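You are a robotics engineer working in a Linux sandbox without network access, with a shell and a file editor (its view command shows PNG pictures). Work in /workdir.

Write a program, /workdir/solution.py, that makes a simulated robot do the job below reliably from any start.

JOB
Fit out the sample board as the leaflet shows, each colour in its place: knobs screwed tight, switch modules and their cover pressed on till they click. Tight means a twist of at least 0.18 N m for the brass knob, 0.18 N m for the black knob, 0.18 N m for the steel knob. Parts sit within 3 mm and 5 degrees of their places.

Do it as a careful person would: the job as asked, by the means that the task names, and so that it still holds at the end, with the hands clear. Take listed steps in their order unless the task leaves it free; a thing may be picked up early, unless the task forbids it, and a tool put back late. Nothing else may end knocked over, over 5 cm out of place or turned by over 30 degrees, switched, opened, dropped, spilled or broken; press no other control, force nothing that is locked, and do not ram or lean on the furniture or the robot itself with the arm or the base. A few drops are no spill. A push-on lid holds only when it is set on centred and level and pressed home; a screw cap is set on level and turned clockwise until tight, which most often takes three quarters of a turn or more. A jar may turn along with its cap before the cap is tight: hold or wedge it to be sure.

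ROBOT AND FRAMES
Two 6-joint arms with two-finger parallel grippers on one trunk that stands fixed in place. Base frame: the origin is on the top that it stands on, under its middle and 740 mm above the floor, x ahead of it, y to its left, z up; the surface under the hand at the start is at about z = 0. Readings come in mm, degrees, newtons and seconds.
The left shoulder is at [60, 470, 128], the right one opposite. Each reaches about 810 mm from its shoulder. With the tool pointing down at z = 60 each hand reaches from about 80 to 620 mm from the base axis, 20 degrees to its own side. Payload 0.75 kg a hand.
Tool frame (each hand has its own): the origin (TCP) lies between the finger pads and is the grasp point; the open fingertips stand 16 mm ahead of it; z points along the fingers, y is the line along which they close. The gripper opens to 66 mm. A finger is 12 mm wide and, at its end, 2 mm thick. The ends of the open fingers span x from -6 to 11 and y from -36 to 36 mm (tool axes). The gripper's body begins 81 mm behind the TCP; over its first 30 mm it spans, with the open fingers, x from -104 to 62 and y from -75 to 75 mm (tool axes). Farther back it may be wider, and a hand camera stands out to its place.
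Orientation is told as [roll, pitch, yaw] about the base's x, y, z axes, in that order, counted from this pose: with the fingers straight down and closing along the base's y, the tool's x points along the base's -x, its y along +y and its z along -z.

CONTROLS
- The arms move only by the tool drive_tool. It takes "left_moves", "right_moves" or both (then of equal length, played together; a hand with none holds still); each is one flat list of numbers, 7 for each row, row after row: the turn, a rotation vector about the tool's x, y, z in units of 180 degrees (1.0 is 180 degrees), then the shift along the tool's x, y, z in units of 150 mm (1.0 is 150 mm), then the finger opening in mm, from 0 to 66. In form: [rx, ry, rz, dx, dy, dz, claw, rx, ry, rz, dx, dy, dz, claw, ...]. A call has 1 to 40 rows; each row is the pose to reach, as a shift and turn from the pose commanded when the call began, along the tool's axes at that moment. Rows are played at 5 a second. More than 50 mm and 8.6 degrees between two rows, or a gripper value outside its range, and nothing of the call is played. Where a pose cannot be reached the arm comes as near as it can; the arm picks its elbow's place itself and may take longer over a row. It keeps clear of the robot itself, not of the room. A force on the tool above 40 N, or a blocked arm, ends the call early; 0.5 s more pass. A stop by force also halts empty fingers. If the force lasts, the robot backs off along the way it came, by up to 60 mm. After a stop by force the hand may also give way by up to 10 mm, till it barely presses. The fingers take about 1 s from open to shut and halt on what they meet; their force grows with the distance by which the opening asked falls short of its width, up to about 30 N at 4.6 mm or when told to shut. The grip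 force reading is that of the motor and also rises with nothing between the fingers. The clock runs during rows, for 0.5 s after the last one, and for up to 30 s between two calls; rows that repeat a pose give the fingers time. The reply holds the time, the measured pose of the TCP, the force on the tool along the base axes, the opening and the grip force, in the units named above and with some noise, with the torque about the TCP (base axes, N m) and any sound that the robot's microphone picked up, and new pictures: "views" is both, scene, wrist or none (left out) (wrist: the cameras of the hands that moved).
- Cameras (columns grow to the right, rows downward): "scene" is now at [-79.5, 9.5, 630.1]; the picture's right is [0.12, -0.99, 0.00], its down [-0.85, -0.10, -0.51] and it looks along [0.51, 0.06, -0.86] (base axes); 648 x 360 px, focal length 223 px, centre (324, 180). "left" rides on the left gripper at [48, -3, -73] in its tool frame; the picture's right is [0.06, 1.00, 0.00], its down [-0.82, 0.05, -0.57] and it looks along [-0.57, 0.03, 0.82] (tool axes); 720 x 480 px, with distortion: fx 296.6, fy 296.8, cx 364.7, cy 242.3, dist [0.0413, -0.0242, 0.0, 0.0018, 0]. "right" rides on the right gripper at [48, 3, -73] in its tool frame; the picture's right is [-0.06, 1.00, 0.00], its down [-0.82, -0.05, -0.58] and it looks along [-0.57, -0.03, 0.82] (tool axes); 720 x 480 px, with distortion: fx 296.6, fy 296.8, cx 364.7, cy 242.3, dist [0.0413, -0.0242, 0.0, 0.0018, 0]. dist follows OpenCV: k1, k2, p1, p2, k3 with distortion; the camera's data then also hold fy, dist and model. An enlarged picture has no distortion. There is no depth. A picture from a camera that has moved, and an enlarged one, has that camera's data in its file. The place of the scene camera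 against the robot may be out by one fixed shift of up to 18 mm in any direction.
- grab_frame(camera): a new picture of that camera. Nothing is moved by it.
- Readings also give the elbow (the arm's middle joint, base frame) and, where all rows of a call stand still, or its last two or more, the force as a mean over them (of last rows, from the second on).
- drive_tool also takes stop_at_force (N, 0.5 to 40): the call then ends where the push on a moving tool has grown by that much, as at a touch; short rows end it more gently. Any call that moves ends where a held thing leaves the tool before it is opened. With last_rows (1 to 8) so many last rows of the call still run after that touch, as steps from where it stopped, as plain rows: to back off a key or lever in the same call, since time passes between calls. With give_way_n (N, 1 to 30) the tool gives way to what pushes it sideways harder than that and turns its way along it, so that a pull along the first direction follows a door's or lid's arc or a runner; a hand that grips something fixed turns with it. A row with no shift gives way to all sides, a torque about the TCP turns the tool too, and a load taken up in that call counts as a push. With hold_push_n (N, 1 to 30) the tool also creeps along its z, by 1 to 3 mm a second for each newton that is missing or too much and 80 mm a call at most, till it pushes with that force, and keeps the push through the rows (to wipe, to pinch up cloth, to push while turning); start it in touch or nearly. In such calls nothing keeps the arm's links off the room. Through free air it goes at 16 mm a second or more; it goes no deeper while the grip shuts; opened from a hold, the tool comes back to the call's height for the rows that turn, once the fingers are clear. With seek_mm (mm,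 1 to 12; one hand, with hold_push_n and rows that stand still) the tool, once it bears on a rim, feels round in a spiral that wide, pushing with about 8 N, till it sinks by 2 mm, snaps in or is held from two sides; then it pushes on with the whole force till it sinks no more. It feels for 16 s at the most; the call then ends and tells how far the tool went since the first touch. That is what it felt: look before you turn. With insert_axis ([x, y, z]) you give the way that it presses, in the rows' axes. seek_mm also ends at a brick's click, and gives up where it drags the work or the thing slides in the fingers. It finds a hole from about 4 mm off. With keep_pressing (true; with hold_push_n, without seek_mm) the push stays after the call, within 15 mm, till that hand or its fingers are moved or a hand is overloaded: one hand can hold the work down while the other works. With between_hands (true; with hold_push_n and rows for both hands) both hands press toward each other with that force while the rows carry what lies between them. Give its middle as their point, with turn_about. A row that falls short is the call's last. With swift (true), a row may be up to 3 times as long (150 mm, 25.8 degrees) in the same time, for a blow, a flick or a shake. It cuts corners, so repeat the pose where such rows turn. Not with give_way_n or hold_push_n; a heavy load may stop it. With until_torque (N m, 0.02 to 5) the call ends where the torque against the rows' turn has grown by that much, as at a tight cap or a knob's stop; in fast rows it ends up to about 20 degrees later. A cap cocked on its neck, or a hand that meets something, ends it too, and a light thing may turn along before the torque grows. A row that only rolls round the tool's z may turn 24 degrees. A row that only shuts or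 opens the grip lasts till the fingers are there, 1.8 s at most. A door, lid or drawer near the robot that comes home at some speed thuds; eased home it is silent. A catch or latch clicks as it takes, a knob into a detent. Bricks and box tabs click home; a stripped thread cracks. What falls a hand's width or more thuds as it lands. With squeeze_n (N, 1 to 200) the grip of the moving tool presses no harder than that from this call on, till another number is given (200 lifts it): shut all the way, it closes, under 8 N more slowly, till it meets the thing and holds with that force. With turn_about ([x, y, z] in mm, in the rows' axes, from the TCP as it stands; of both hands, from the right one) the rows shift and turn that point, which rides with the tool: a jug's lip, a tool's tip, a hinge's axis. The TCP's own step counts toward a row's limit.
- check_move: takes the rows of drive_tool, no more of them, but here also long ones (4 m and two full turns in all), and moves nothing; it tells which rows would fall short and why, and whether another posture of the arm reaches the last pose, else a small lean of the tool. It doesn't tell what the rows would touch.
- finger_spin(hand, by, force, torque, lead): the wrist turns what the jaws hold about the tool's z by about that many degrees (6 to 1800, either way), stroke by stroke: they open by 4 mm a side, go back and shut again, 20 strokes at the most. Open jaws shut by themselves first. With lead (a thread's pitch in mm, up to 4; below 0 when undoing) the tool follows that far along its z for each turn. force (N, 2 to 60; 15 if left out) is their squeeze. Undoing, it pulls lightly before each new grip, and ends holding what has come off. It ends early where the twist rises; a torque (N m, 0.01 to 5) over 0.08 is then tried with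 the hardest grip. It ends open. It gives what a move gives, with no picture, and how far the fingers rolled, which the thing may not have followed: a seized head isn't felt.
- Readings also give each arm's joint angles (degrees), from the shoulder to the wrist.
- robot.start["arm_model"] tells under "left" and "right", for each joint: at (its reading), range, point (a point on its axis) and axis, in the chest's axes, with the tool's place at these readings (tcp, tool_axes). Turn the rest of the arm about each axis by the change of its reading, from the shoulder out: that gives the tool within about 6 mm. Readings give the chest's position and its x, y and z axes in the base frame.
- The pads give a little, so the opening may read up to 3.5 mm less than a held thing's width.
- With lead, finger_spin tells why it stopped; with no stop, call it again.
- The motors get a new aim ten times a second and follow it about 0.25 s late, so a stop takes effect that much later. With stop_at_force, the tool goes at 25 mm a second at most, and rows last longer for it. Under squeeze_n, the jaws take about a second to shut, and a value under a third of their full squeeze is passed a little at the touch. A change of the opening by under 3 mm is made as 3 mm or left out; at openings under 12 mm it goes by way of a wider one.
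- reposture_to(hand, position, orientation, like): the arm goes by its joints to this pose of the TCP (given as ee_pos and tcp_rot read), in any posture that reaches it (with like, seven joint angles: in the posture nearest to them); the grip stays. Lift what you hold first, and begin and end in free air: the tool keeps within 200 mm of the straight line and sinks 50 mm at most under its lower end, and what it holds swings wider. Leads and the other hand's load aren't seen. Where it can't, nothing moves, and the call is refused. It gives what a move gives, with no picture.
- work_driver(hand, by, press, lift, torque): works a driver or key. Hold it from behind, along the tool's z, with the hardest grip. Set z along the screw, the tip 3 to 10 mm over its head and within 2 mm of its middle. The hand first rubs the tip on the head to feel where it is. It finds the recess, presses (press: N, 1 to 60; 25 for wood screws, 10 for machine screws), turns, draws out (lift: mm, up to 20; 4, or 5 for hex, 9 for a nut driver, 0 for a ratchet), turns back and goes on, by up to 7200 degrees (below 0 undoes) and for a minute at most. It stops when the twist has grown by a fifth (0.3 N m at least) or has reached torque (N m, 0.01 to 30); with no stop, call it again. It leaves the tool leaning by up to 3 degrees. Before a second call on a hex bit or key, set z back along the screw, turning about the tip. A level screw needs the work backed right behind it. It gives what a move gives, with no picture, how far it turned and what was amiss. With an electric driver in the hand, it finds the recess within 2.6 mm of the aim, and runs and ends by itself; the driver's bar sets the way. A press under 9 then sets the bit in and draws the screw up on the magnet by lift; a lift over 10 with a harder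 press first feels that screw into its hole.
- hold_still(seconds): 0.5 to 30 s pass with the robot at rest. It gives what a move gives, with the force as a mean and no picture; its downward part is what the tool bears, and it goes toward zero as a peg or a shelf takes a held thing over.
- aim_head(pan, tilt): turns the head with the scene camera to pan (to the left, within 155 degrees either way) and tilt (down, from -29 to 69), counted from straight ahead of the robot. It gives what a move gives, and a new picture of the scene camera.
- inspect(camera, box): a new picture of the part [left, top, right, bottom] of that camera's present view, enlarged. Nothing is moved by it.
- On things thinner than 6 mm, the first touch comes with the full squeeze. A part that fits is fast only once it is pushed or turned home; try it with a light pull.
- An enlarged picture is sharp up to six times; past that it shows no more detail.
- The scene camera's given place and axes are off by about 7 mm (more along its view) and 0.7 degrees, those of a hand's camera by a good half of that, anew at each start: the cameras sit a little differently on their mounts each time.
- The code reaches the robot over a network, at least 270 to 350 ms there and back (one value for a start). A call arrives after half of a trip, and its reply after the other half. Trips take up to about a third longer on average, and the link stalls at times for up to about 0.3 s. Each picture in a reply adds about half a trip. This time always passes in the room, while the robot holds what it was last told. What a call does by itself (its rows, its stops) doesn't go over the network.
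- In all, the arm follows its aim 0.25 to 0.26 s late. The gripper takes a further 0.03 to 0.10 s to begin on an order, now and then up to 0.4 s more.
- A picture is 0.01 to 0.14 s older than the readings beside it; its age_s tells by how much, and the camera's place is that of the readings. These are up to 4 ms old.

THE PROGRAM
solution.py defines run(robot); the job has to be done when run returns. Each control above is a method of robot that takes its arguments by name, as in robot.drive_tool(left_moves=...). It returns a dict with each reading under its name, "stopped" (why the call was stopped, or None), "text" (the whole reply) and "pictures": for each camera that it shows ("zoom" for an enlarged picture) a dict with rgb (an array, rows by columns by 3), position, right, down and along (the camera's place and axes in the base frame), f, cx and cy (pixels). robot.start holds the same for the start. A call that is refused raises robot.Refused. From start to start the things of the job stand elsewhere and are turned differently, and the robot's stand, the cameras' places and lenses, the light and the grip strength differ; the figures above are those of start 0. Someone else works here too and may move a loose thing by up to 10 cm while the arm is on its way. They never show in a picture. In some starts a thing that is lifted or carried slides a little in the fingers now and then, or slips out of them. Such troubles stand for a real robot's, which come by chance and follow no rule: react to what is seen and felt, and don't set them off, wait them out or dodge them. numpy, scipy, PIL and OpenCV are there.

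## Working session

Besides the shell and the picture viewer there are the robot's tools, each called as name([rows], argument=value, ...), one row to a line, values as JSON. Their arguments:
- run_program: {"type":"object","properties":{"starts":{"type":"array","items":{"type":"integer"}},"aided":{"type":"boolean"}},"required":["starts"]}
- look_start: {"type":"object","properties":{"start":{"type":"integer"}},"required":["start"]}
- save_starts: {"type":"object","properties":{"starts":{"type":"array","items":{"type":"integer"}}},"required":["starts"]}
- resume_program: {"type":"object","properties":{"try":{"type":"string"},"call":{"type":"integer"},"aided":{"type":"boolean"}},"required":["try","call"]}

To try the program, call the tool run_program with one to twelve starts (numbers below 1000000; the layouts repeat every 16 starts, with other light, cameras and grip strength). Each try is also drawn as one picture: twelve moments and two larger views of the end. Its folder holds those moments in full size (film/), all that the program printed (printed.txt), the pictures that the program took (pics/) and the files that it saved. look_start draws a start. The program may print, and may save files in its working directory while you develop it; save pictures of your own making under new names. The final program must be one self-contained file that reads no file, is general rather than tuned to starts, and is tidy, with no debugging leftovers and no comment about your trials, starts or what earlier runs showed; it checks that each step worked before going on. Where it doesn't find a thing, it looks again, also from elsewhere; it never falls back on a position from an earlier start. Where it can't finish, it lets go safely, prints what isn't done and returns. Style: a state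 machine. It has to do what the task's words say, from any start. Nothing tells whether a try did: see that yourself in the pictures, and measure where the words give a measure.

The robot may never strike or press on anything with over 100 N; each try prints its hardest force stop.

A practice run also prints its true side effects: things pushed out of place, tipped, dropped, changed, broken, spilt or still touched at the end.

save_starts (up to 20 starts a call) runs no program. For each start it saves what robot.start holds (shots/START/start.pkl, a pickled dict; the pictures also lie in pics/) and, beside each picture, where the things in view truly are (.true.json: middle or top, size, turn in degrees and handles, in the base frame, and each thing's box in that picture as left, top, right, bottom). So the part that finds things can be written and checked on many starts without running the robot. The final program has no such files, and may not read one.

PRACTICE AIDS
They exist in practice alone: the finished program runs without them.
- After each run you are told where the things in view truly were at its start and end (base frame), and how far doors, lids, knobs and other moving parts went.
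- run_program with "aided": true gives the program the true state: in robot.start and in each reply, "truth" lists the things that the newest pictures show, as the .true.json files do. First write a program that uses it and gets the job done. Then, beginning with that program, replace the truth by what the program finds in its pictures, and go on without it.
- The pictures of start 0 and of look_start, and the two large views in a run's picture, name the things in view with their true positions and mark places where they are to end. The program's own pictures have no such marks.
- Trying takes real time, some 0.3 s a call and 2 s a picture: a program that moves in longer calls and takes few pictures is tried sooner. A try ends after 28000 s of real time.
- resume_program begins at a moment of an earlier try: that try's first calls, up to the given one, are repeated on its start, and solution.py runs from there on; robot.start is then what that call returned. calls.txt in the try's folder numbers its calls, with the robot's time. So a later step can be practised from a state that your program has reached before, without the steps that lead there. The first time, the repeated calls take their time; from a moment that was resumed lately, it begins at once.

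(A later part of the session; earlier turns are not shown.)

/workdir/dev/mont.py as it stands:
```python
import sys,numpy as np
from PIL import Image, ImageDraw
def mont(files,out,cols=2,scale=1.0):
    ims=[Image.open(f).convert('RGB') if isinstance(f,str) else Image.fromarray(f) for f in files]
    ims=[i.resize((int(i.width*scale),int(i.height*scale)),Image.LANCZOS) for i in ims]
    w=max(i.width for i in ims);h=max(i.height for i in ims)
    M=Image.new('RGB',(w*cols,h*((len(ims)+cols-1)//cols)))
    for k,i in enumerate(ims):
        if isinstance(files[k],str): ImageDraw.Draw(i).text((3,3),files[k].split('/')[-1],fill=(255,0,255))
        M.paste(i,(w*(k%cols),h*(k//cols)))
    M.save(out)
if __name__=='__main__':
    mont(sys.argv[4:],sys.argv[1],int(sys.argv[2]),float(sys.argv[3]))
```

View /tmp/a.png

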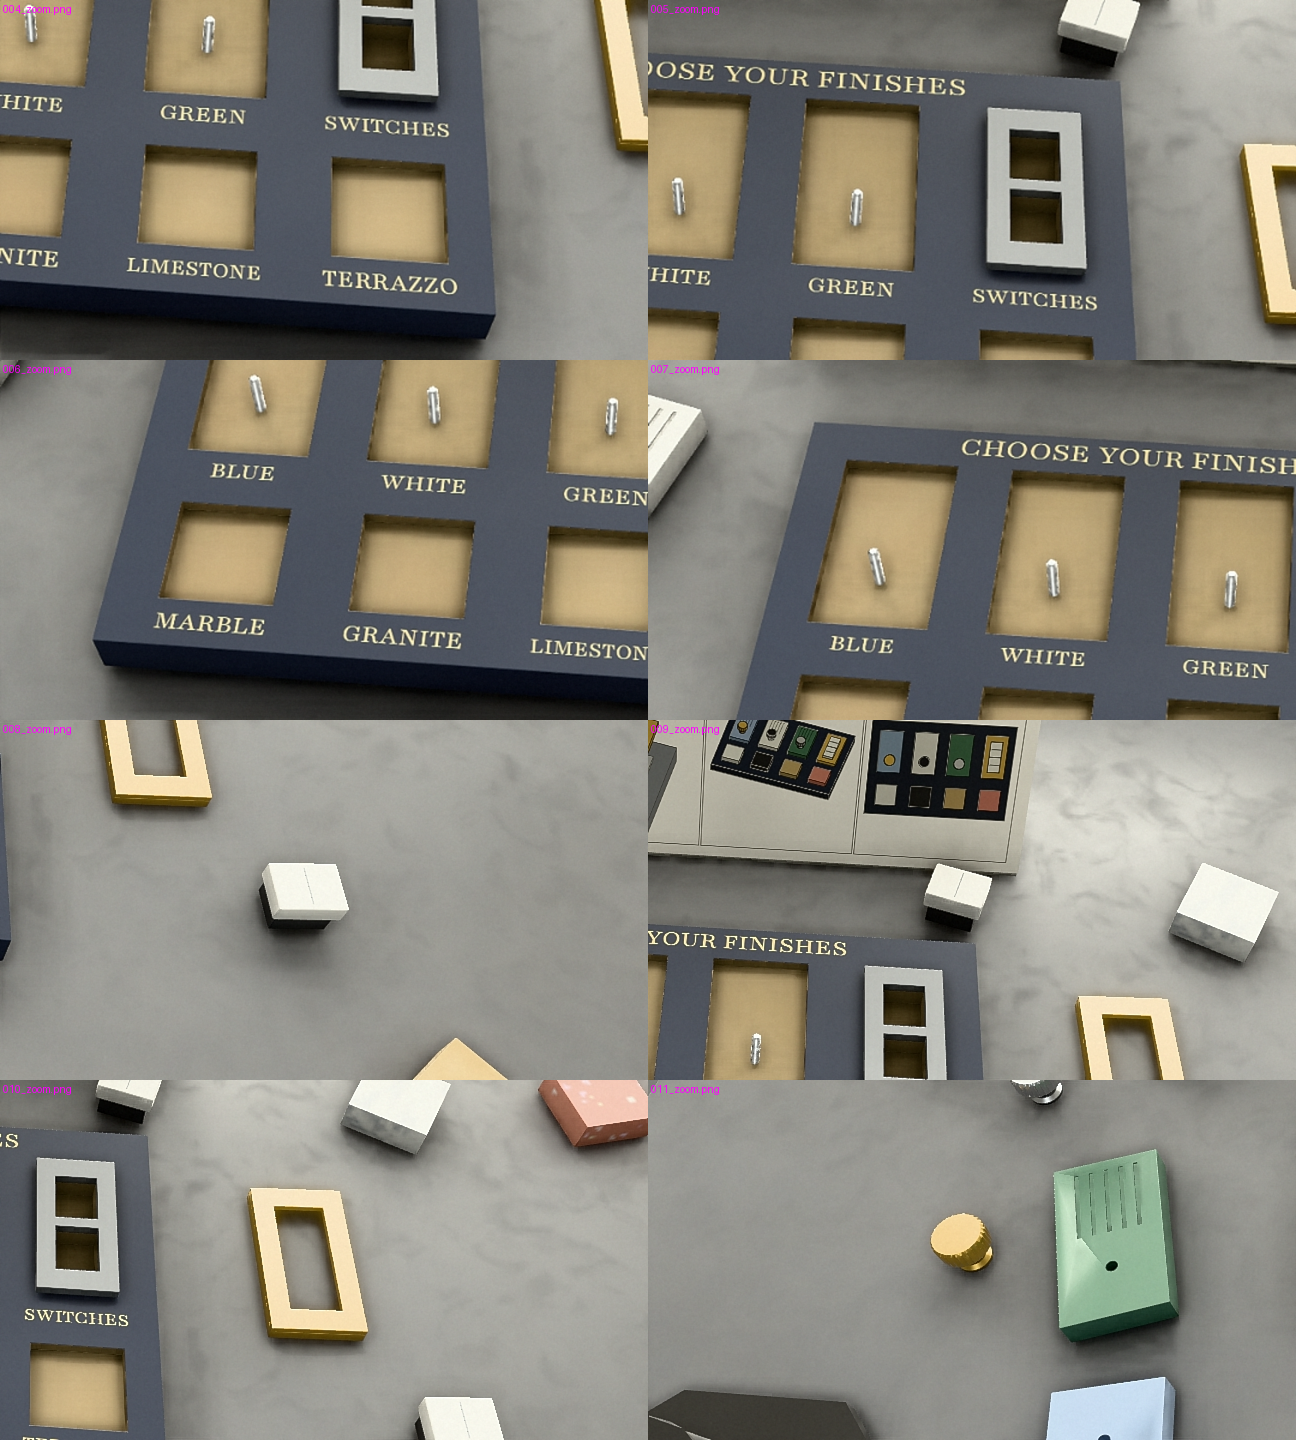

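View /tmp/b.png

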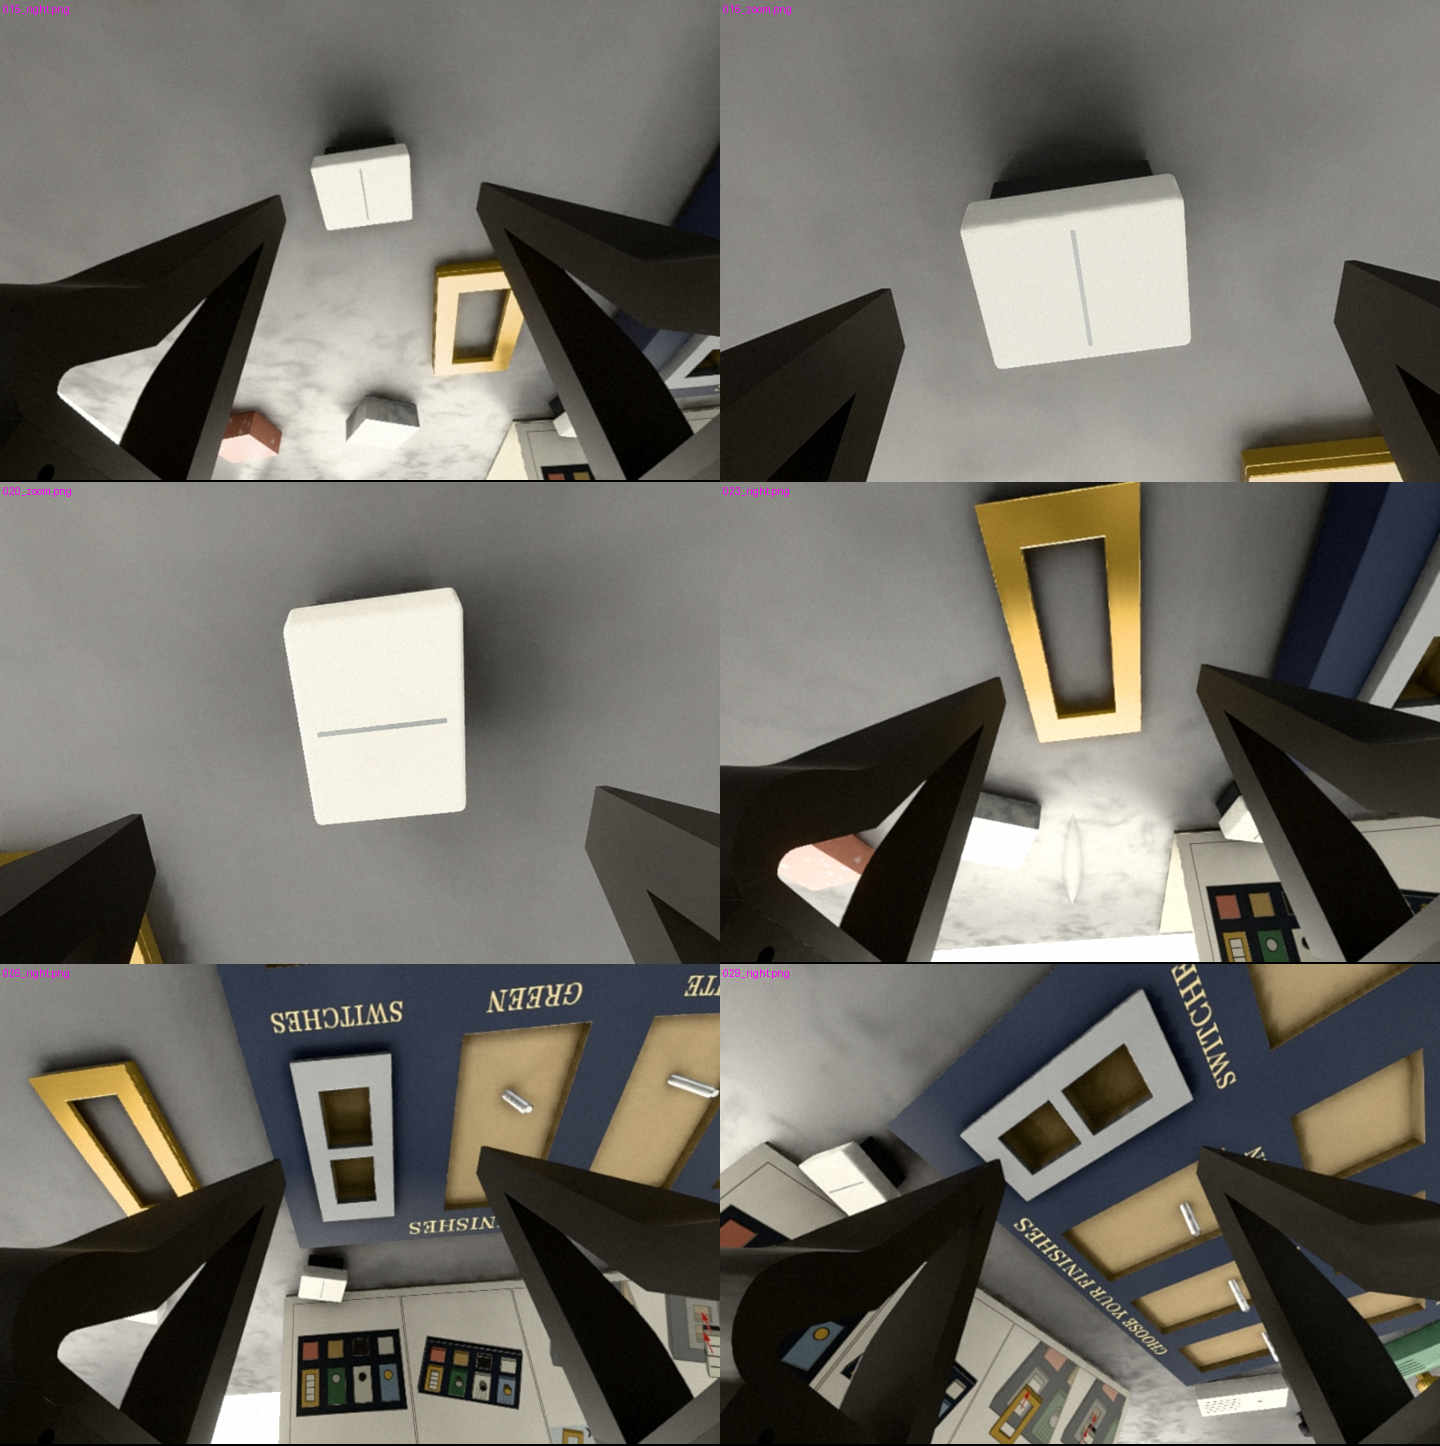

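View /tmp/c.png

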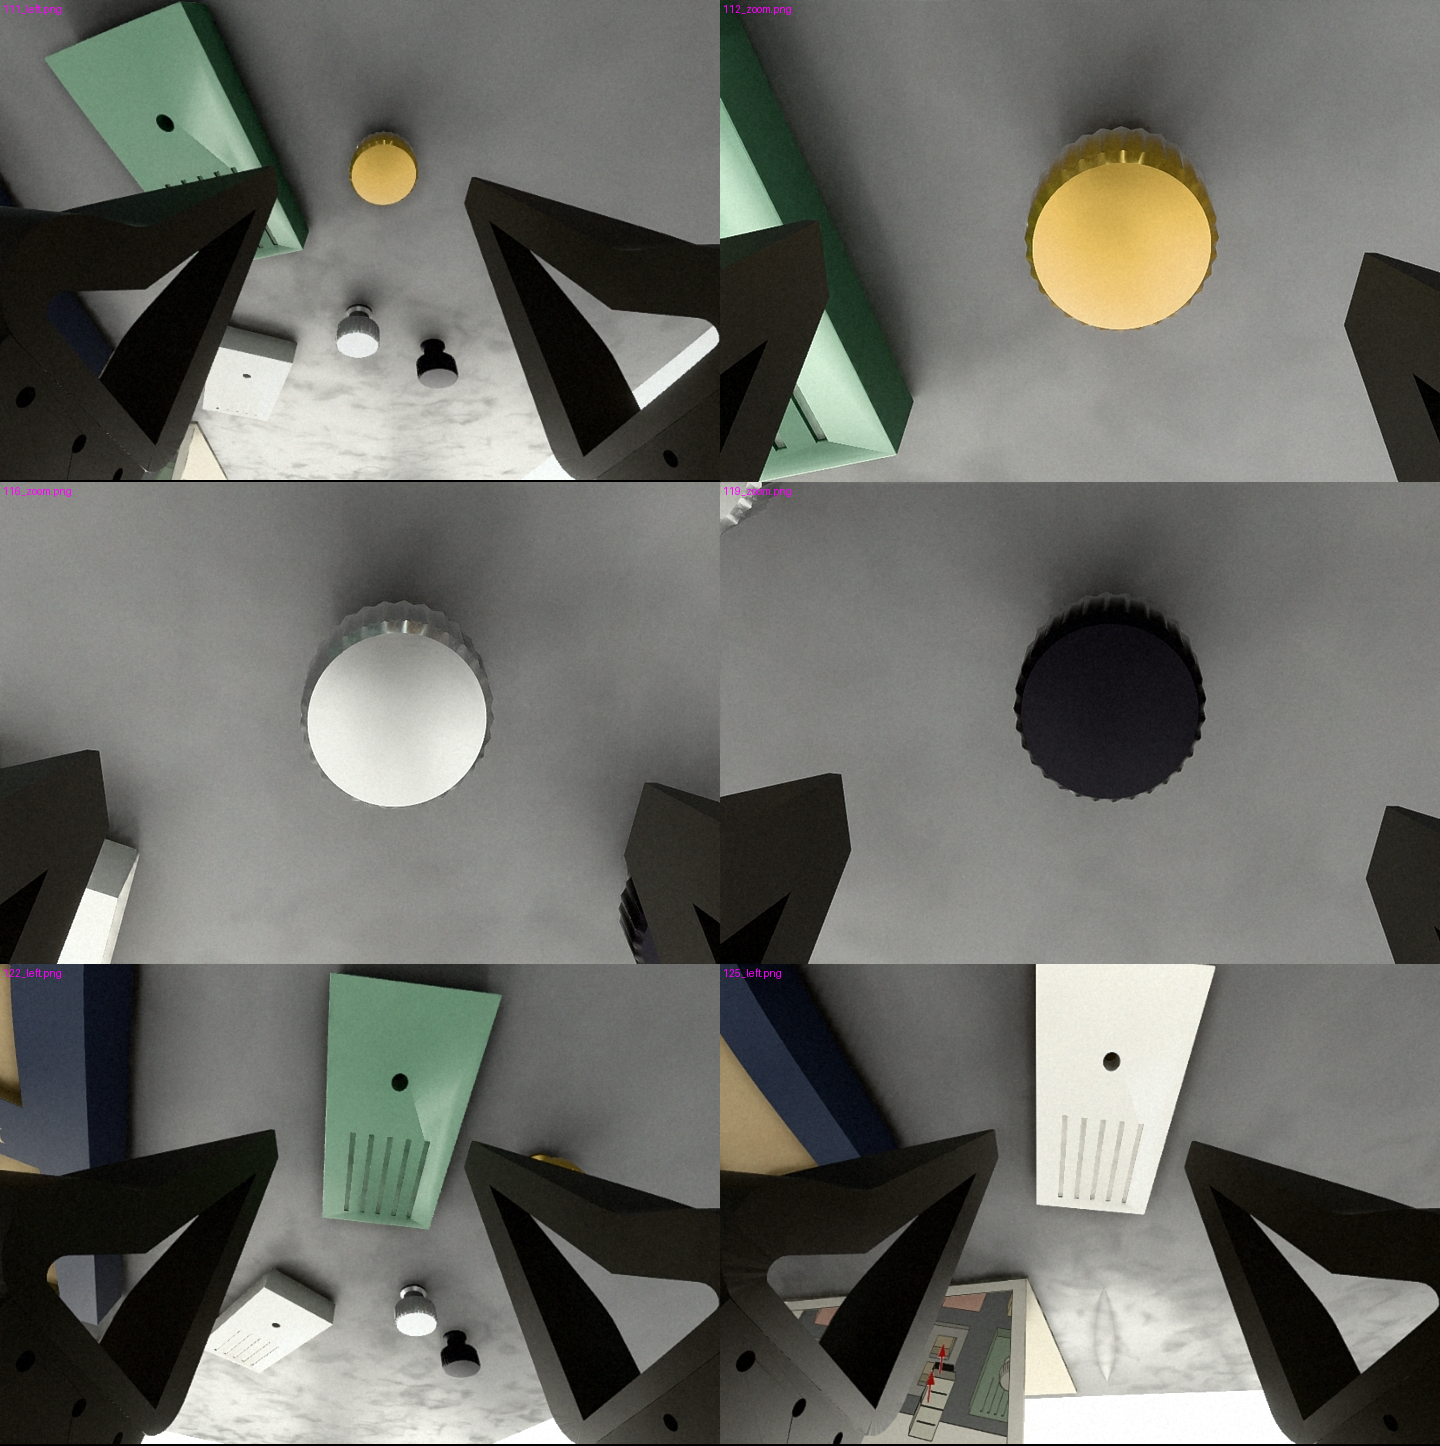

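```bash
cd /workdir; cat > dev/vis0.py <<'EOF'
import numpy as np, cv2, pickle
from scipy.spatial.transform import Rotation as Rot
from scipy.optimize import least_squares
from PIL import Image
def camT(p):
    R=np.array([p['right'],p['down'],p['along']]).T
    u,s,v=np.linalg.svd(R); T=np.eye(4); T[:3,:3]=u@v; T[:3,3]=p['position']; return T
def projc(p,Xc):
    x=Xc[...,0]/Xc[...,2]; y=Xc[...,1]/Xc[...,2]
    if p.get('dist') is not None:
        k1,k2,p1,p2,k3=p['dist']; r2=x*x+y*y; g=1+k1*r2+k2*r2*r2+k3*r2**3
        x,y=x*g+2*p1*x*y+p2*(r2+2*x*x), y*g+p1*(r2+2*y*y)+2*p2*x*y
    return np.stack([p['cx']+p['f']*x,p['cy']+p.get('fy',p['f'])*y],-1)
def proj(p,T,X): return projc(p,(np.asarray(X,float)-T[:3,3])@T[:3,:3])
def rect(p,T,z,x0,x1,y0,y1,s):
    xs=np.arange(x1,x0,-1/s); ys=np.arange(y1,y0,-1/s)
    X=np.stack(np.broadcast_arrays(xs[:,None],ys[None,:],z),-1)
    uv=proj(p,T,X).astype(np.float32)
    return cv2.remap(p['rgb'],uv[...,0],uv[...,1],cv2.INTER_CUBIC)
def pics(run):
    L=pickle.load(open(f'/workdir/runs/{run}/log.pkl','rb'))
    return [(r,c,p) for r in L for c,p in r.get('pictures',{}).items()]
EOF
cd dev; python3 -c "
from vis0 import *
P=pics('004_start0')
for i,(r,c,p) in enumerate(P): print(i,r['tag'],c,p['f'],p['cx'],p['cy'],r['args'].get('box'))
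# corners by hand from 004..007 zoom
pts=[(1,(495,315),[245,-140,1]),(1,(488,338),[245,-140,0]),(2,(1120-648,82),[475,-140,1]),(3,(93,640-360),[245,210,1]),(3,(104,665-360),[245,210,0]),(4,(814-648,423-360),[475,210,1])]
"; python3 mont.py /tmp/x.png 2 1 ../runs/004_start0/pics/004_zoom.png; python3 -c "
from PIL import Image; print(Image.open('/workdir/runs/004_start0/pics/004_zoom.png').size)"
```

```text
0 None scene 222.6 324.0 180.0 None
1 sceneboard zoom 1603.0 129.6 93.6 [306, 167, 396, 217]
2 sceneboard zoom 1603.0 129.6 266.4 [306, 143, 396, 193]
3 sceneboard zoom 1603.0 532.8 115.2 [250, 164, 340, 214]
4 sceneboard zoom 1603.0 504.0 288.0 [254, 140, 344, 190]
5 switch module zoom 1335.9 -294.0 36.0 [373, 174, 481, 234]
6 switch module2 zoom 1335.9 42.0 378.0 [317, 117, 425, 177]
7 switch cover zoom 1335.9 -138.0 210.0 [347, 145, 455, 205]
8 brass knob zoom 1335.9 1020.0 54.0 [154, 171, 262, 231]
9 white door sample zoom 1335.9 768.0 318.0 [196, 127, 304, 187]
10 switch module right 296.6 364.7 242.3 None
11 switch module zoom 674.1 362.6 396.2 [204, 66, 524, 280]
12 switch module right 296.6 364.7 242.3 None
13 switch module zoom 674.3 333.6 439.8 [217, 47, 537, 260]
14 switch cover right 296.6 364.7 242.3 None
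15 switch cover zoom 673.7 380.2 440.8 [196, 46, 516, 260]
16 board right 296.6 364.7 242.3 None
17 board right 296.6 364.7 242.3 None
18 board right 296.6 364.7 242.3 None
19 board right 296.6 364.7 242.3 None
20 board right 296.6 364.7 242.3 None
21 brass knob left 296.6 364.7 242.3 None
22 brass knob zoom 827.4 349.0 433.6 [239, 86, 499, 259]
23 steel knob left 296.6 364.7 242.3 None
24 steel knob zoom 827.4 349.0 481.6 [239, 68, 499, 242]
25 black knob left 296.6 364.7 242.3 None
26 black knob zoom 826.8 370.8 504.8 [231, 60, 491, 233]
27 green door sample left 296.6 364.7 242.3 None
28 green door sample zoom 827.7 329.8 458.3 [246, 77, 506, 250]
29 white door sample left 296.6 364.7 242.3 None
30 white door sample zoom 827.4 343.4 484.4 [241, 67, 501, 241]
(648, 360)
```

```bash
cd /workdir/dev; cat > m1.py <<'EOF'
from vis0 import *
P=pics('004_start0')
pts=[(1,(495,315),[-115,-175,1]),(1,(488,338),[-115,-175,0]),(2,(1120-648,82),[115,-175,1]),(3,(93,640-360),[-115,175,1]),(3,(104,665-360),[-115,175,0]),(4,(814-648,423-360),[115,175,1])]
T0=camT(P[1][2]); T0[:3,3]-=[360,35,0]
def mk(x):
    T=T0.copy(); T[:3,:3]=Rot.from_rotvec(x[:3]).as_matrix()@T0[:3,:3]; T[:3,3]+=x[3:6]; return T
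def res(x):
    T=mk(x)
    return np.concatenate([proj(P[i][2],T,[X[0],X[1],X[2]*x[6]])-np.array(u)-.5 for i,u,X in pts])
s=least_squares(res,[0]*6+[20]); print(s.x,s.fun.round(1))
T=mk(s.x); out=0;cnt=0
for i in range(1,5):
    im=rect(P[i][2],T,s.x[6],-125,125,-185,185,4).astype(float); m=(im.sum(2)>0)[...,None]
    m=cv2.erode(m.astype(np.uint8),np.ones((9,9)))[...,None]
    out=out+im*m; cnt=cnt+m
im=(out/np.maximum(cnt,1)).astype(np.uint8)
for v in range(-120,121,20): cv2.putText(im,str(v),(0,int((125-v)*4)+4),0,.4,(255,0,0)); cv2.line(im,(35,int((125-v)*4)),(45,int((125-v)*4)),(255,0,0))
for v in range(-180,181,20): cv2.putText(im,str(v),(int((185-v)*4)-10,12),0,.4,(255,0,0)); cv2.line(im,(int((185-v)*4),20),(int((185-v)*4),40),(255,0,0))
Image.fromarray(im).save('/tmp/a.png')
EOF
python3 m1.py
```

```text
[-4.57668259e-03  4.92656033e-03  5.21033380e-03 -4.67853877e+00
 -1.02761446e+01  3.90305129e+00  2.22284378e+01] [ 1.4 -0.  -1.3 -0.  -0.2 -0.1 -0.2  0.6 -0.2 -0.4  0.5  0. ]
```

View /tmp/a.png

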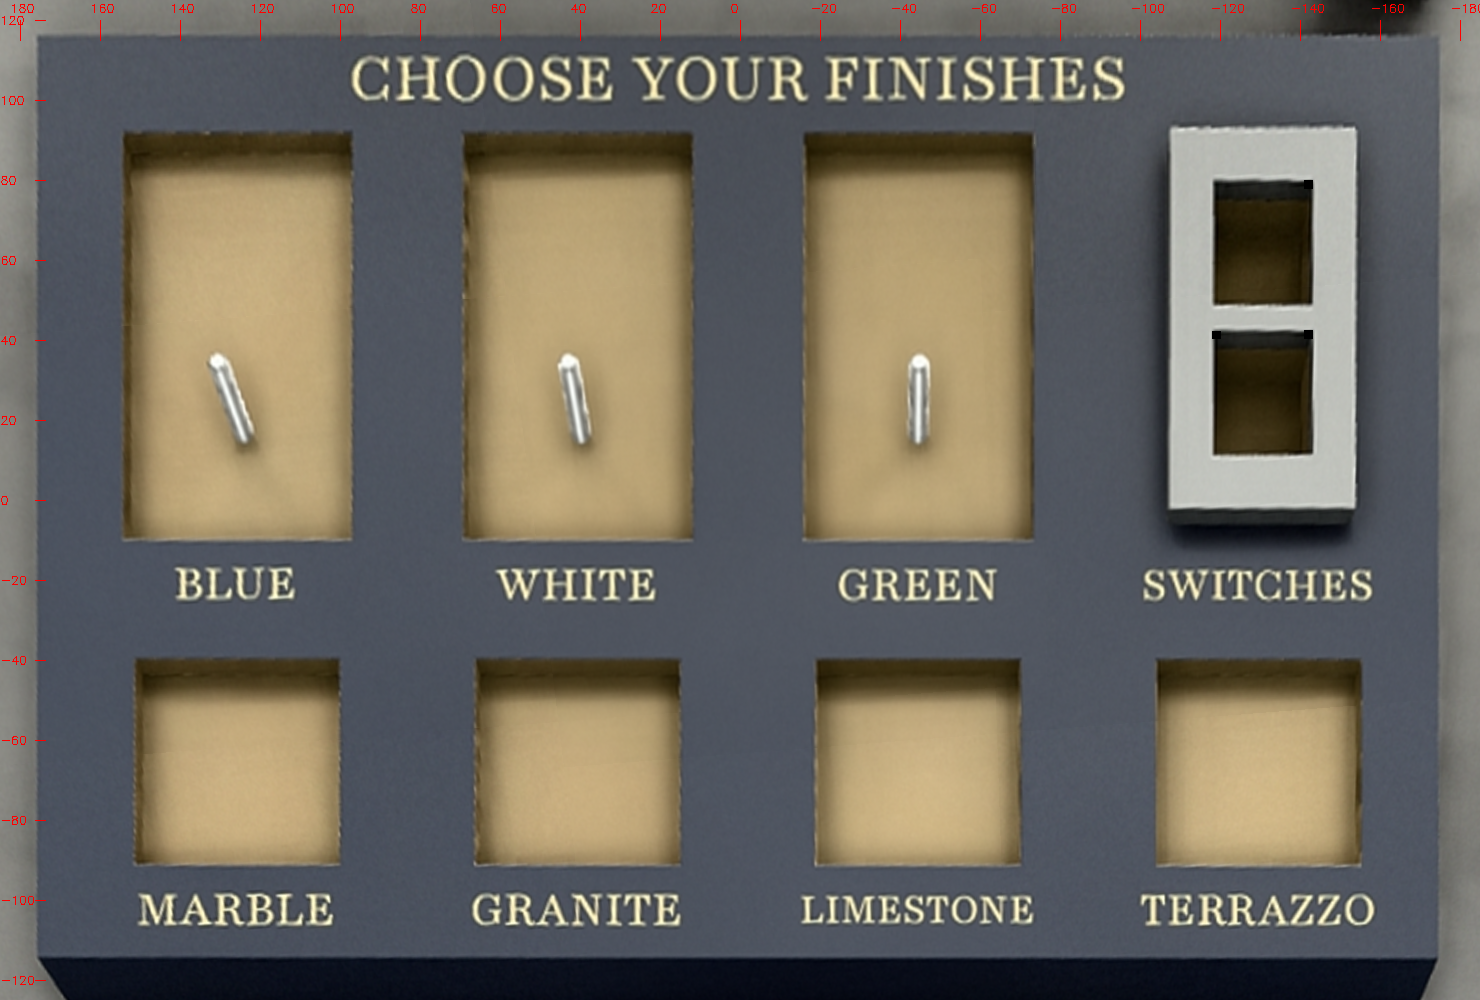

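```bash
cd /workdir/dev; cat > kin0.py <<'EOF'
import numpy as np, pickle
from scipy.spatial.transform import Rotation as Rot
from scipy.optimize import least_squares
np.set_printoptions(precision=2,suppress=True,linewidth=170)
R0=np.diag([-1.,1.,-1.])
def rpy2R(r): return Rot.from_euler('xyz',r,degrees=True).as_matrix()@R0
def mkT(R,p):
    T=np.eye(4); T[:3,:3]=R; T[:3,3]=p; return T
IDX=[0,1,3,4,5,6]
class Kin:
    def __init__(s,m):
        s.q0=np.radians(np.array(m['at'])[IDX]); s.pt=np.array(m['point'])[IDX]+[0,0,128]; s.ax=np.array(m['axis'])[IDX]
        s.ax/=np.linalg.norm(s.ax,axis=1)[:,None]
        s.T0=mkT(Rot.from_matrix(np.array(m['tool_axes']).T).as_matrix(),np.array(m['tcp'])+[0,0,128])
    def fk(s,q,full=False):
        T=np.eye(4); A=[];P=[]
        for j in range(6):
            A.append(T[:3,:3]@s.ax[j]); P.append(T[:3,:3]@s.pt[j]+T[:3,3])
            R=Rot.from_rotvec(s.ax[j]*(q[j]-s.q0[j])).as_matrix()
            T=T@mkT(R,s.pt[j]-R@s.pt[j])
        T=T@s.T0; A=np.array(A);P=np.array(P)
        J=np.vstack([np.cross(A,T[:3,3]-P).T,A.T])
        return (T,J,A,P) if full else (T,J)
    def ik(s,T,q):
        q=np.array(q,float)
        for _ in range(30):
            F,J=s.fk(q); e=np.r_[T[:3,3]-F[:3,3],Rot.from_matrix(T[:3,:3]@F[:3,:3].T).as_rotvec()]
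            d=np.linalg.solve(J,e); q+=d*min(1,.3/max(1e-9,abs(d).max()))
            if abs(d).max()<1e-7: break
        return q
EOF
cat > k1.py <<'EOF'
from kin0 import *
L=pickle.load(open('/workdir/runs/004_start0/log.pkl','rb'))
S=pickle.load(open('/workdir/shots/0/start.pkl','rb'))
for h in ['right','left']:
    K=Kin(S['arm_model'][h]); C=None; E=[]; D=[];TA=[]
    for r in L:
        a=r['args']
        if r['call']=='reposture_to' and a['hand']==h: C=mkT(rpy2R(a['orientation']),a['position'])
        elif r['call']=='drive_tool' and h+'_moves' in a:
            w=np.array(a[h+'_moves'][-7:]); C=C@mkT(Rot.from_rotvec(w[:3]*np.pi).as_matrix(),w[3:6]*150)
        else: continue
        q=np.radians(np.array(r[h+'_joint angles'])[IDX]); M=mkT(rpy2R(r[h+'_tcp_rot']),r[h+'_ee_pos'])
        F,J=K.fk(q); E.append(np.r_[F[:3,3]-M[:3,3],np.degrees(Rot.from_matrix(F[:3,:3]@M[:3,:3].T).as_rotvec())])
        qm=K.ik(M,q); qc=K.ik(C,q)
        Jm=J.copy(); Jm[:3]/=1000
        tau=Jm.T@np.r_[r[h+'_contact_force'],r[h+'_ft_torque']]
        D.append(np.degrees(qc-qm));TA.append(tau)
        if len(D)<20 or len(D)%4==0: print(C[:3,3],D[-1],tau, 'STOP' if r['stopped'] else '')
    E=np.array(E);print(E.mean(0),E.std(0),abs(E).max(0))
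EOF
python3 k1.py; python3 -c "
import pickle
L=pickle.load(open('/workdir/runs/004_start0/log.pkl','rb'))
for r in L:
    if r.get('tag')=='board': print([l for l in r['text'].split('\n') if not l.startswith(('left','right','chest','head'))])
"
```

```text
[ 330. -400.  250.] [-0.3  -1.01 -0.01  0.04 -0.02 -0.19] [-0.09  0.07 -0.72 -0.01 -0.51  0.05] 
[ 290.01 -299.14  138.94] [ 0.4  -0.15 -0.06 -0.24 -0.25  0.48] [-0.05 -0.37 -0.35 -0.01  0.04 -0.01] 
[ 289.93 -296.2    56.04] [ 0.09  0.24 -0.07  0.2  -0.28  0.08] [-0.1  -0.21 -0.22 -0.08  0.   -0.04] 
[ 289.33 -296.77  133.14] [-0.2  -1.08 -0.87  0.04  0.04 -0.52] [0.22 0.62 0.77 0.17 0.12 0.04] 
[ 294.92 -294.51   64.79] [-0.44  0.03  0.22 -0.05 -0.48 -0.24] [ 0.16 -0.38 -0.48  0.16 -0.07  0.07] 
[ 404.59 -235.26  124.39] [-0.34 -0.15 -1.52  0.16  0.47  0.5 ] [ 0.41  0.05  0.81  0.17  0.56 -0.03] 
[ 410.02 -230.49   63.82] [-0.2  -0.55 -0.09  0.14 -0.05  0.33] [-0.22 -0.57 -0.61 -0.08 -0.14  0.02] 
[ 400.98 -233.7   144.42] [ 0.11 -1.21 -1.6   0.05  0.45  0.09] [-0.24  0.34  0.27 -0.13 -0.   -0.01] 
[385.15 -85.27 119.85] [-0.2  -0.56 -1.25  0.21  0.3  -0.25] [-0.23  0.37  0.88 -0.09  0.56 -0.01] 
[334.06 -86.64  90.68] [-0.07 -1.93 -0.45  0.02  0.45  0.02] [-0.18  0.02 -0.75 -0.09 -0.55  0.02] 
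[401.6  -88.77  99.34] [-0.3  -0.43 -1.26  0.03  0.23 -0.52] [0.11 0.8  1.46 0.05 0.82 0.02] 
[404.94   2.01 102.14] [ 0.22 -0.47 -3.15  0.04  1.79  0.22] [-0.39  0.55 -0.15 -0.14 -0.7  -0.01] 
[376.49  34.07 241.33] [-1.   -9.61  0.27 14.1  17.44  4.72] [-0.05  0.23  0.43 -0.04  0.57  0.01] 
[280.21 -25.41 281.25] [ -2.64  17.92 -65.63  20.11  53.62   9.04] [-0.2   0.44  0.02 -0.07 -0.16 -0.  ] 
[284.58 -24.2  290.73] [ -3.01  18.21 -65.9   19.88  53.5    8.51] [-0.28  0.72  0.26 -0.13 -0.19 -0.04] 
[285.53 -24.19 290.42] [ -3.1   18.5  -66.    19.88  53.55   8.47] [-0.25  0.58  0.16 -0.08 -0.17  0.02] 
[286.48 -24.19 290.11] [ -3.17  18.67 -66.13  19.81  53.62   8.41] [0.17 0.69 0.61 0.06 0.12 0.  ] 
[287.43 -24.18 289.79] [ -3.24  18.76 -66.16  19.78  53.6    8.32] [-0.06  0.92  0.83 -0.04  0.2  -0.02] 
[288.38 -24.18 289.48] [ -3.38  19.01 -66.18  19.83  53.51   8.23] [0.21 0.54 0.61 0.11 0.21 0.03] 
[289.33 -24.17 289.17] [ -3.41  19.21 -66.28  19.82  53.66   8.24] [0.01 0.8  1.   0.02 0.39 0.03] 
[287.44 -24.18 289.8 ] [ -3.1   19.24 -66.05  19.92  53.92   8.75] [ 0.35 -0.07 -0.68  0.15 -0.48 -0.01] 
[283.65 -24.19 291.09] [ -2.79  18.93 -66.06  19.98  53.98   8.92] [-0.19 -0.14 -0.92 -0.05 -0.6  -0.02] 
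[284.12 -24.19 290.93] [ -2.92  18.93 -65.95  19.98  53.81   8.71] [ 0.43 -0.38 -0.98  0.18 -0.57  0.01] 
[285.55 -23.18 290.48] [ -3.04  19.24 -66.25  19.91  53.83   8.53] [ 0.28  0.32  0.54  0.08  0.24 -0.  ] 
[285.57 -19.18 290.62] [ -2.86  19.97 -66.59  20.1   53.91   8.57] [-0.29  0.48  0.86 -0.09  0.41 -0.02] 
[285.57 -21.18 290.57] [ -3.    19.87 -66.45  20.23  54.09   8.64] [-0.04  0.04 -0.11  0.02 -0.07 -0.01] 
[285.55 -25.18 290.45] [ -3.23  18.89 -65.95  20.    53.91   8.42] [ 0.11 -0.03 -0.98  0.05 -0.71  0.03] 
[285.56 -24.68 290.47] [ -3.21  18.94 -66.07  19.99  53.9    8.35] [ 0.35  0.27 -0.07  0.14 -0.21  0.  ] 
[285.88 -23.22 291.47] [ -3.15  19.21 -66.32  19.95  53.63   8.41] [0.07 0.41 0.53 0.02 0.19 0.  ] 
[287.15 -23.38 295.26] [ -3.25  19.28 -66.46  20.09  53.79   8.23] [-0.37  0.51  0.51 -0.14  0.14  0.02] 
[286.52 -23.31 293.37] [ -3.16  19.49 -66.41  20.18  53.86   8.36] [ 0.07  0.09  0.41  0.06  0.29 -0.01] 
[285.23 -23.17 289.58] [ -3.09  19.69 -66.24  20.33  54.15   8.45] [ 0.36 -0.02  0.11  0.13  0.11  0.01] 
[285.39 -23.18 290.05] [ -3.09  19.59 -66.18  20.21  54.16   8.44] [ 0.46 -0.26 -0.1   0.18  0.06 -0.01] 
[ 357.55 -370.51  406.02] [  0.98  33.4  -73.75  11.49  56.87  10.75] [-0.07  0.24  0.31 -0.07 -0.02 -0.  ] 
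[-0.01  0.03 -0.05 -0.01  0.    0.01] [0.24 0.24 0.27 0.05 0.04 0.05] [0.54 0.66 0.7  0.11 0.09 0.11]
[330. 400. 250.] [-0.31 -1.15  0.1  -0.11 -0.16 -0.12] [-0.1   0.   -0.81 -0.03 -0.51  0.02] 
[255.18 397.93 135.98] [ 0.3  -0.46  0.16 -0.06 -0.42  0.52] [-0.13 -0.11 -0.48 -0.17 -0.21 -0.04] 
[254.26 397.65  55.87] [ 0.02 -0.05  0.21  0.03 -0.39  0.2 ] [-0.13 -0.16 -0.14 -0.13  0.07 -0.03] 
[365.69 398.38 132.65] [-0.58  0.06 -1.16 -0.12  0.2  -0.53] [-0.14  0.02  0.64 -0.12  0.37  0.01] 
[373.23 400.05  60.46] [-0.44 -0.2   0.38 -0.1  -0.57 -0.59] [ 0.02 -0.15 -0.32  0.05 -0.11  0.03] 
[396.13 458.67 132.62] [-0.09 -1.03 -1.31 -0.07  0.25 -0.07] [ 0.14  0.68  0.37  0.11 -0.15  0.02] 
[404.51 456.56  67.69] [ 0.26 -0.48  0.04  0.1  -0.07  0.1 ] [-0.06 -0.05 -0.28 -0.   -0.16  0.02] 
[263.62 319.53 130.71] [ 0.47 -0.24 -0.98  0.15  0.02  0.51] [-0.02  0.34  0.35 -0.06 -0.05 -0.03] 
[267.69 314.94  60.93] [ 0.49 -0.06 -0.17  0.11 -0.16  0.43] [-0.03 -0.31 -0.59 -0.   -0.18  0.01] 
[445.59 312.31 130.83] [-0.28 -0.17 -1.59 -0.24  0.56 -0.42] [0.1  0.26 0.94 0.09 0.5  0.06] 
[453.89 315.09  64.37] [-0.6  -0.47  0.08 -0.07 -0.44 -0.47] [ 0.28 -0.6  -0.5   0.19 -0.07  0.06] 
[-0.02 -0.25  0.14 -0.   -0.03 -0.01] [0.22 0.22 0.17 0.04 0.04 0.06] [0.52 0.63 0.42 0.11 0.07 0.12]
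['time_s: 28.1']
['time_s: 29.6']
['time_s: 32.4']
['time_s: 35.4']
['time_s: 36.5']
```

```bash
cd /workdir/dev; cat > vis1.py <<'EOF'
from vis0 import *
np.set_printoptions(precision=2,suppress=True,linewidth=170)
def mkT(R,p):
    T=np.eye(4); T[:3,:3]=R; T[:3,3]=p; return T
def rect_edges(cx,cy,z,sx,sy,step=4,margin=1.5):
    P=[];N=[]
    for n,(hn,ht) in (((1,0),(sx/2,sy/2)),((-1,0),(sx/2,sy/2)),((0,1),(sy/2,sx/2)),((0,-1),(sy/2,sx/2))):
        k=max(2,int(round((2*ht-2*margin)/step))+1)
        for t in np.linspace(-1,1,k):
            P.append([n,t,(0 if n[0] else 1)]); 
    return P
def board_pts(g,step=5):
    P=[];N=[];K=[]
    def add(cx,cy,z,sx,sy,nx,ny,kind):
        for n in ((1,0),(-1,0),(0,1),(0,-1)):
            k=ny if n[0] else nx
            for t in np.linspace(-.9,.9,k):
                P.append([cx+(n[0]*sx/2 if n[0] else t*sx/2),cy+(n[1]*sy/2 if n[1] else t*sy/2),z]); N.append([n[0],n[1],0]); K.append(kind)
    add(0,0,g['top'],230,350,40,60,0)
    for i in range(4):
        y=g['y0']-g['pitch']*i
        add(g['sx'],y,g['top'],g['sw'],g['sw'],10,10,1)
        if i<3: add(g['dx'],y,g['top'],g['dl'],g['dw'],20,11,1)
    add(g['fx'],y,g['fz'],g['fl'],g['fw'],20,10,2)
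    for s in (-1,1): add(g['fx']+s*g['hp'],y,g['fz'],g['hl'],g['hw'],7,6,3)
    return np.array(P),np.array(N,float),np.array(K)
G0=dict(top=22,y0=125,pitch=85,sx=-66,sw=51.2,dx=40,dl=101.2,dw=57.2,fx=40,fz=28,fl=94,fw=46,hp=18.5,hl=30.6,hw=24.6)
def search(p,img,T,P,N,K,L,off=.5):
    uv=proj(p,T,P); t=proj(p,T,P+np.cross([0,0,1.],N)*.5)-uv; t/=np.linalg.norm(t,axis=1)[:,None]
    n=np.stack([-t[:,1],t[:,0]],1); n*=np.sign(((proj(p,T,P+N*.5)-uv)*n).sum(1))[:,None]
    s=np.arange(-L-1,L+1.01,.5)
    pr=0
    for a in (-2,-1,0,1,2):
        xy=(uv[:,None]+n[:,None]*s[None,:,None]+a*t[:,None]-off).astype(np.float32)
        pr=pr+cv2.remap(img,xy[...,0],xy[...,1],cv2.INTER_LINEAR,borderMode=cv2.BORDER_REPLICATE)/5
    ch=(pr[...,2]-pr[...,0])/(pr.sum(2)+40); lum=pr.mean(2)
    d=lambda a:a[:,2:]-a[:,:-2]
    sc=np.where((K==1)[:,None],d(ch)*400,np.where((K==2)[:,None],-d(lum),np.where((K==3)[:,None],d(lum),np.hypot(d(lum),d(ch)*300))))
    s=s[1:-1]
    i=np.argmax(sc[:,1:-1]*np.exp(-.5*(s[1:-1]/L/.8)**2),1)+1; r=np.arange(len(P))
    a,b,c=sc[r,i-1],sc[r,i],sc[r,i+1]
    o=s[i]+.5*np.clip(.5*(a-c)/np.minimum(a-2*b+c,-1e-6),-1,1)
    H,W=img.shape[:2]; z=((P-T[:3,3])@T[:3,2])
    ok=(b>6)&(uv>4).all(1)&(uv[:,0]<W-4)&(uv[:,1]<H-4)&(z>20)&(b>=a)&(b>=c)&(np.linalg.norm((P-T[:3,3])@T[:3,:2],axis=1)<1.6*z)
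    return uv+n*o[:,None],n,ok
def pert(T,x):
    U=T.copy(); U[:3,:3]=Rot.from_rotvec(x[:3]).as_matrix()@T[:3,:3]; U[:3,3]+=x[3:6]; return U
def fit(p,T,P,N,K,Ls=(30,20,12,8,4,2.5)):
    img=cv2.GaussianBlur(p['rgb'].astype(np.float32),(0,0),.7)
    for L in Ls:
        q,n,ok=search(p,img if L<10 else cv2.GaussianBlur(img,(0,0),1.2),T,P,N,K,L)
        if ok.sum()<20: return T,0,9,None
        s=least_squares(lambda x:((proj(p,pert(T,x),P[ok])-q[ok])*n[ok]).sum(1),np.zeros(6),loss='cauchy',f_scale=max(.3,L/10),x_scale=[.003]*3+[1]*3)
        T=pert(T,s.x)
    inl=abs(s.fun)<1
    return T,inl.sum(),np.sqrt(np.mean(s.fun[inl]**2)),(np.where(ok)[0][inl],q[ok][inl],n[ok][inl])
def draw(p,T,P,idx=None):
    im=p['rgb'].copy(); z=((P-T[:3,3])@T[:3,2]); uv=proj(p,T,P)
    for i,u in enumerate(uv):
        if z[i]>10 and abs(u).max()<2000: cv2.circle(im,(int(u[0]),int(u[1])),1,(0,255,0) if idx is None or i in idx else (255,0,0),-1)
    return im
EOF
cat > m2.py <<'EOF'
from vis1 import *
import json
from mont import mont
P,N,K=board_pts(G0); ims=[]
for s in range(16):
    S=pickle.load(open(f'../shots/{s}/start.pkl','rb'))
    B=[t for t in json.load(open(f'../shots/{s}/pics/000_scene.true.json'))['things'] if t['name']=='sample board'][0]['centre']; B=np.array([B[0],B[1],0])
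    for c in ['left','right']:
        p=S['pictures'][c]; T0=camT(p); T0[:3,3]-=B
        T,n,rms,o=fit(p,T0,P,N,K)
        if n>100: print(s,c,n,round(rms,2),np.degrees(Rot.from_matrix(T[:3,:3]@T0[:3,:3].T).as_rotvec()),T[:3,3]-T0[:3,3])
        if c=='left': ims.append(draw(p,T,P,o[0] if o else []))
mont(ims[:12],'/tmp/a.png',3,.65)
EOF
python3 m2.py
```

```text
0 left 408 0.31 [-2.17 -0.05  1.43] [ 1.51 -2.08  3.21]
0 right 282 0.31 [ 1.88 -0.86 -0.95] [-7.04 -1.47 -4.55]
1 left 384 0.34 [-1.79 -2.96 -2.7 ] [-10.23  -2.76  -1.16]
1 right 266 0.35 [-1.51  0.51  0.33] [  0.44   0.66 -10.65]
2 left 320 0.32 [-0.84 -0.21 -2.6 ] [-0.23 -2.95 -8.52]
3 left 139 0.32 [2.18 2.99 1.17] [12.79  4.87  3.53]
4 left 281 0.33 [-3.21  2.    0.37] [ 0.58  1.67 -7.33]
4 right 115 0.26 [ 0.15 -3.6  -0.28] [-15.6   -2.84 -17.13]
5 left 332 0.36 [ 0.69  0.93 -1.98] [ 5.12  1.86 -5.76]
5 right 254 0.31 [ 3.69  0.1  -0.45] [-0.04 -0.54 -8.58]
6 left 415 0.3 [ 1.12 -0.26 -2.2 ] [ 0.46  0.93 -4.78]
6 right 164 0.34 [-1.75 -3.3   4.14] [ 0.15 -0.63 -8.63]
7 left 278 0.39 [-1.7   3.65 -0.17] [ 4.74  8.19 -5.7 ]
7 right 286 0.35 [-0.03  0.23  1.63] [ 1.27 -5.3  -2.75]
8 left 258 0.38 [-0.93  1.95  0.76] [ 2.49  6.29 -5.98]
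8 right 328 0.34 [-2.   -1.62 -2.92] [-7.05  7.88 -1.74]
9 left 360 0.33 [-0.34 -2.4  -1.51] [ -4.81  -8.29 -14.15]
9 right 294 0.37 [3.26 1.99 0.57] [ 4.88 -9.88 -7.53]
10 left 318 0.28 [-1.41  0.34 -3.61] [-2.13  4.87 -1.84]
10 right 240 0.27 [ 0.23  0.28 -1.25] [-2.36  0.51  0.57]
11 left 376 0.32 [ 3.   -3.2   1.31] [ -4.69  -3.42 -12.18]
11 right 278 0.39 [ 0.05  1.75 -1.8 ] [ 3.74 -3.46 -2.4 ]
12 left 412 0.3 [-0.37 -0.39  1.48] [ -7.8  -10.77   0.19]
12 right 314 0.33 [ 0.82  0.55 -1.01] [ 0.49 -2.73 -3.8 ]
13 left 328 0.35 [ 0.65 -0.75  1.95] [  6.24  -1.09 -16.16]
13 right 319 0.29 [-0.12 -0.11  2.87] [  3.32 -10.08  -0.93]
14 right 371 0.36 [ 1.38  3.28 -0.77] [ 1.48 -7.52  0.76]
15 left 257 0.36 [ 1.08 -3.79  1.46] [-4.41 -8.13 -5.31]
```

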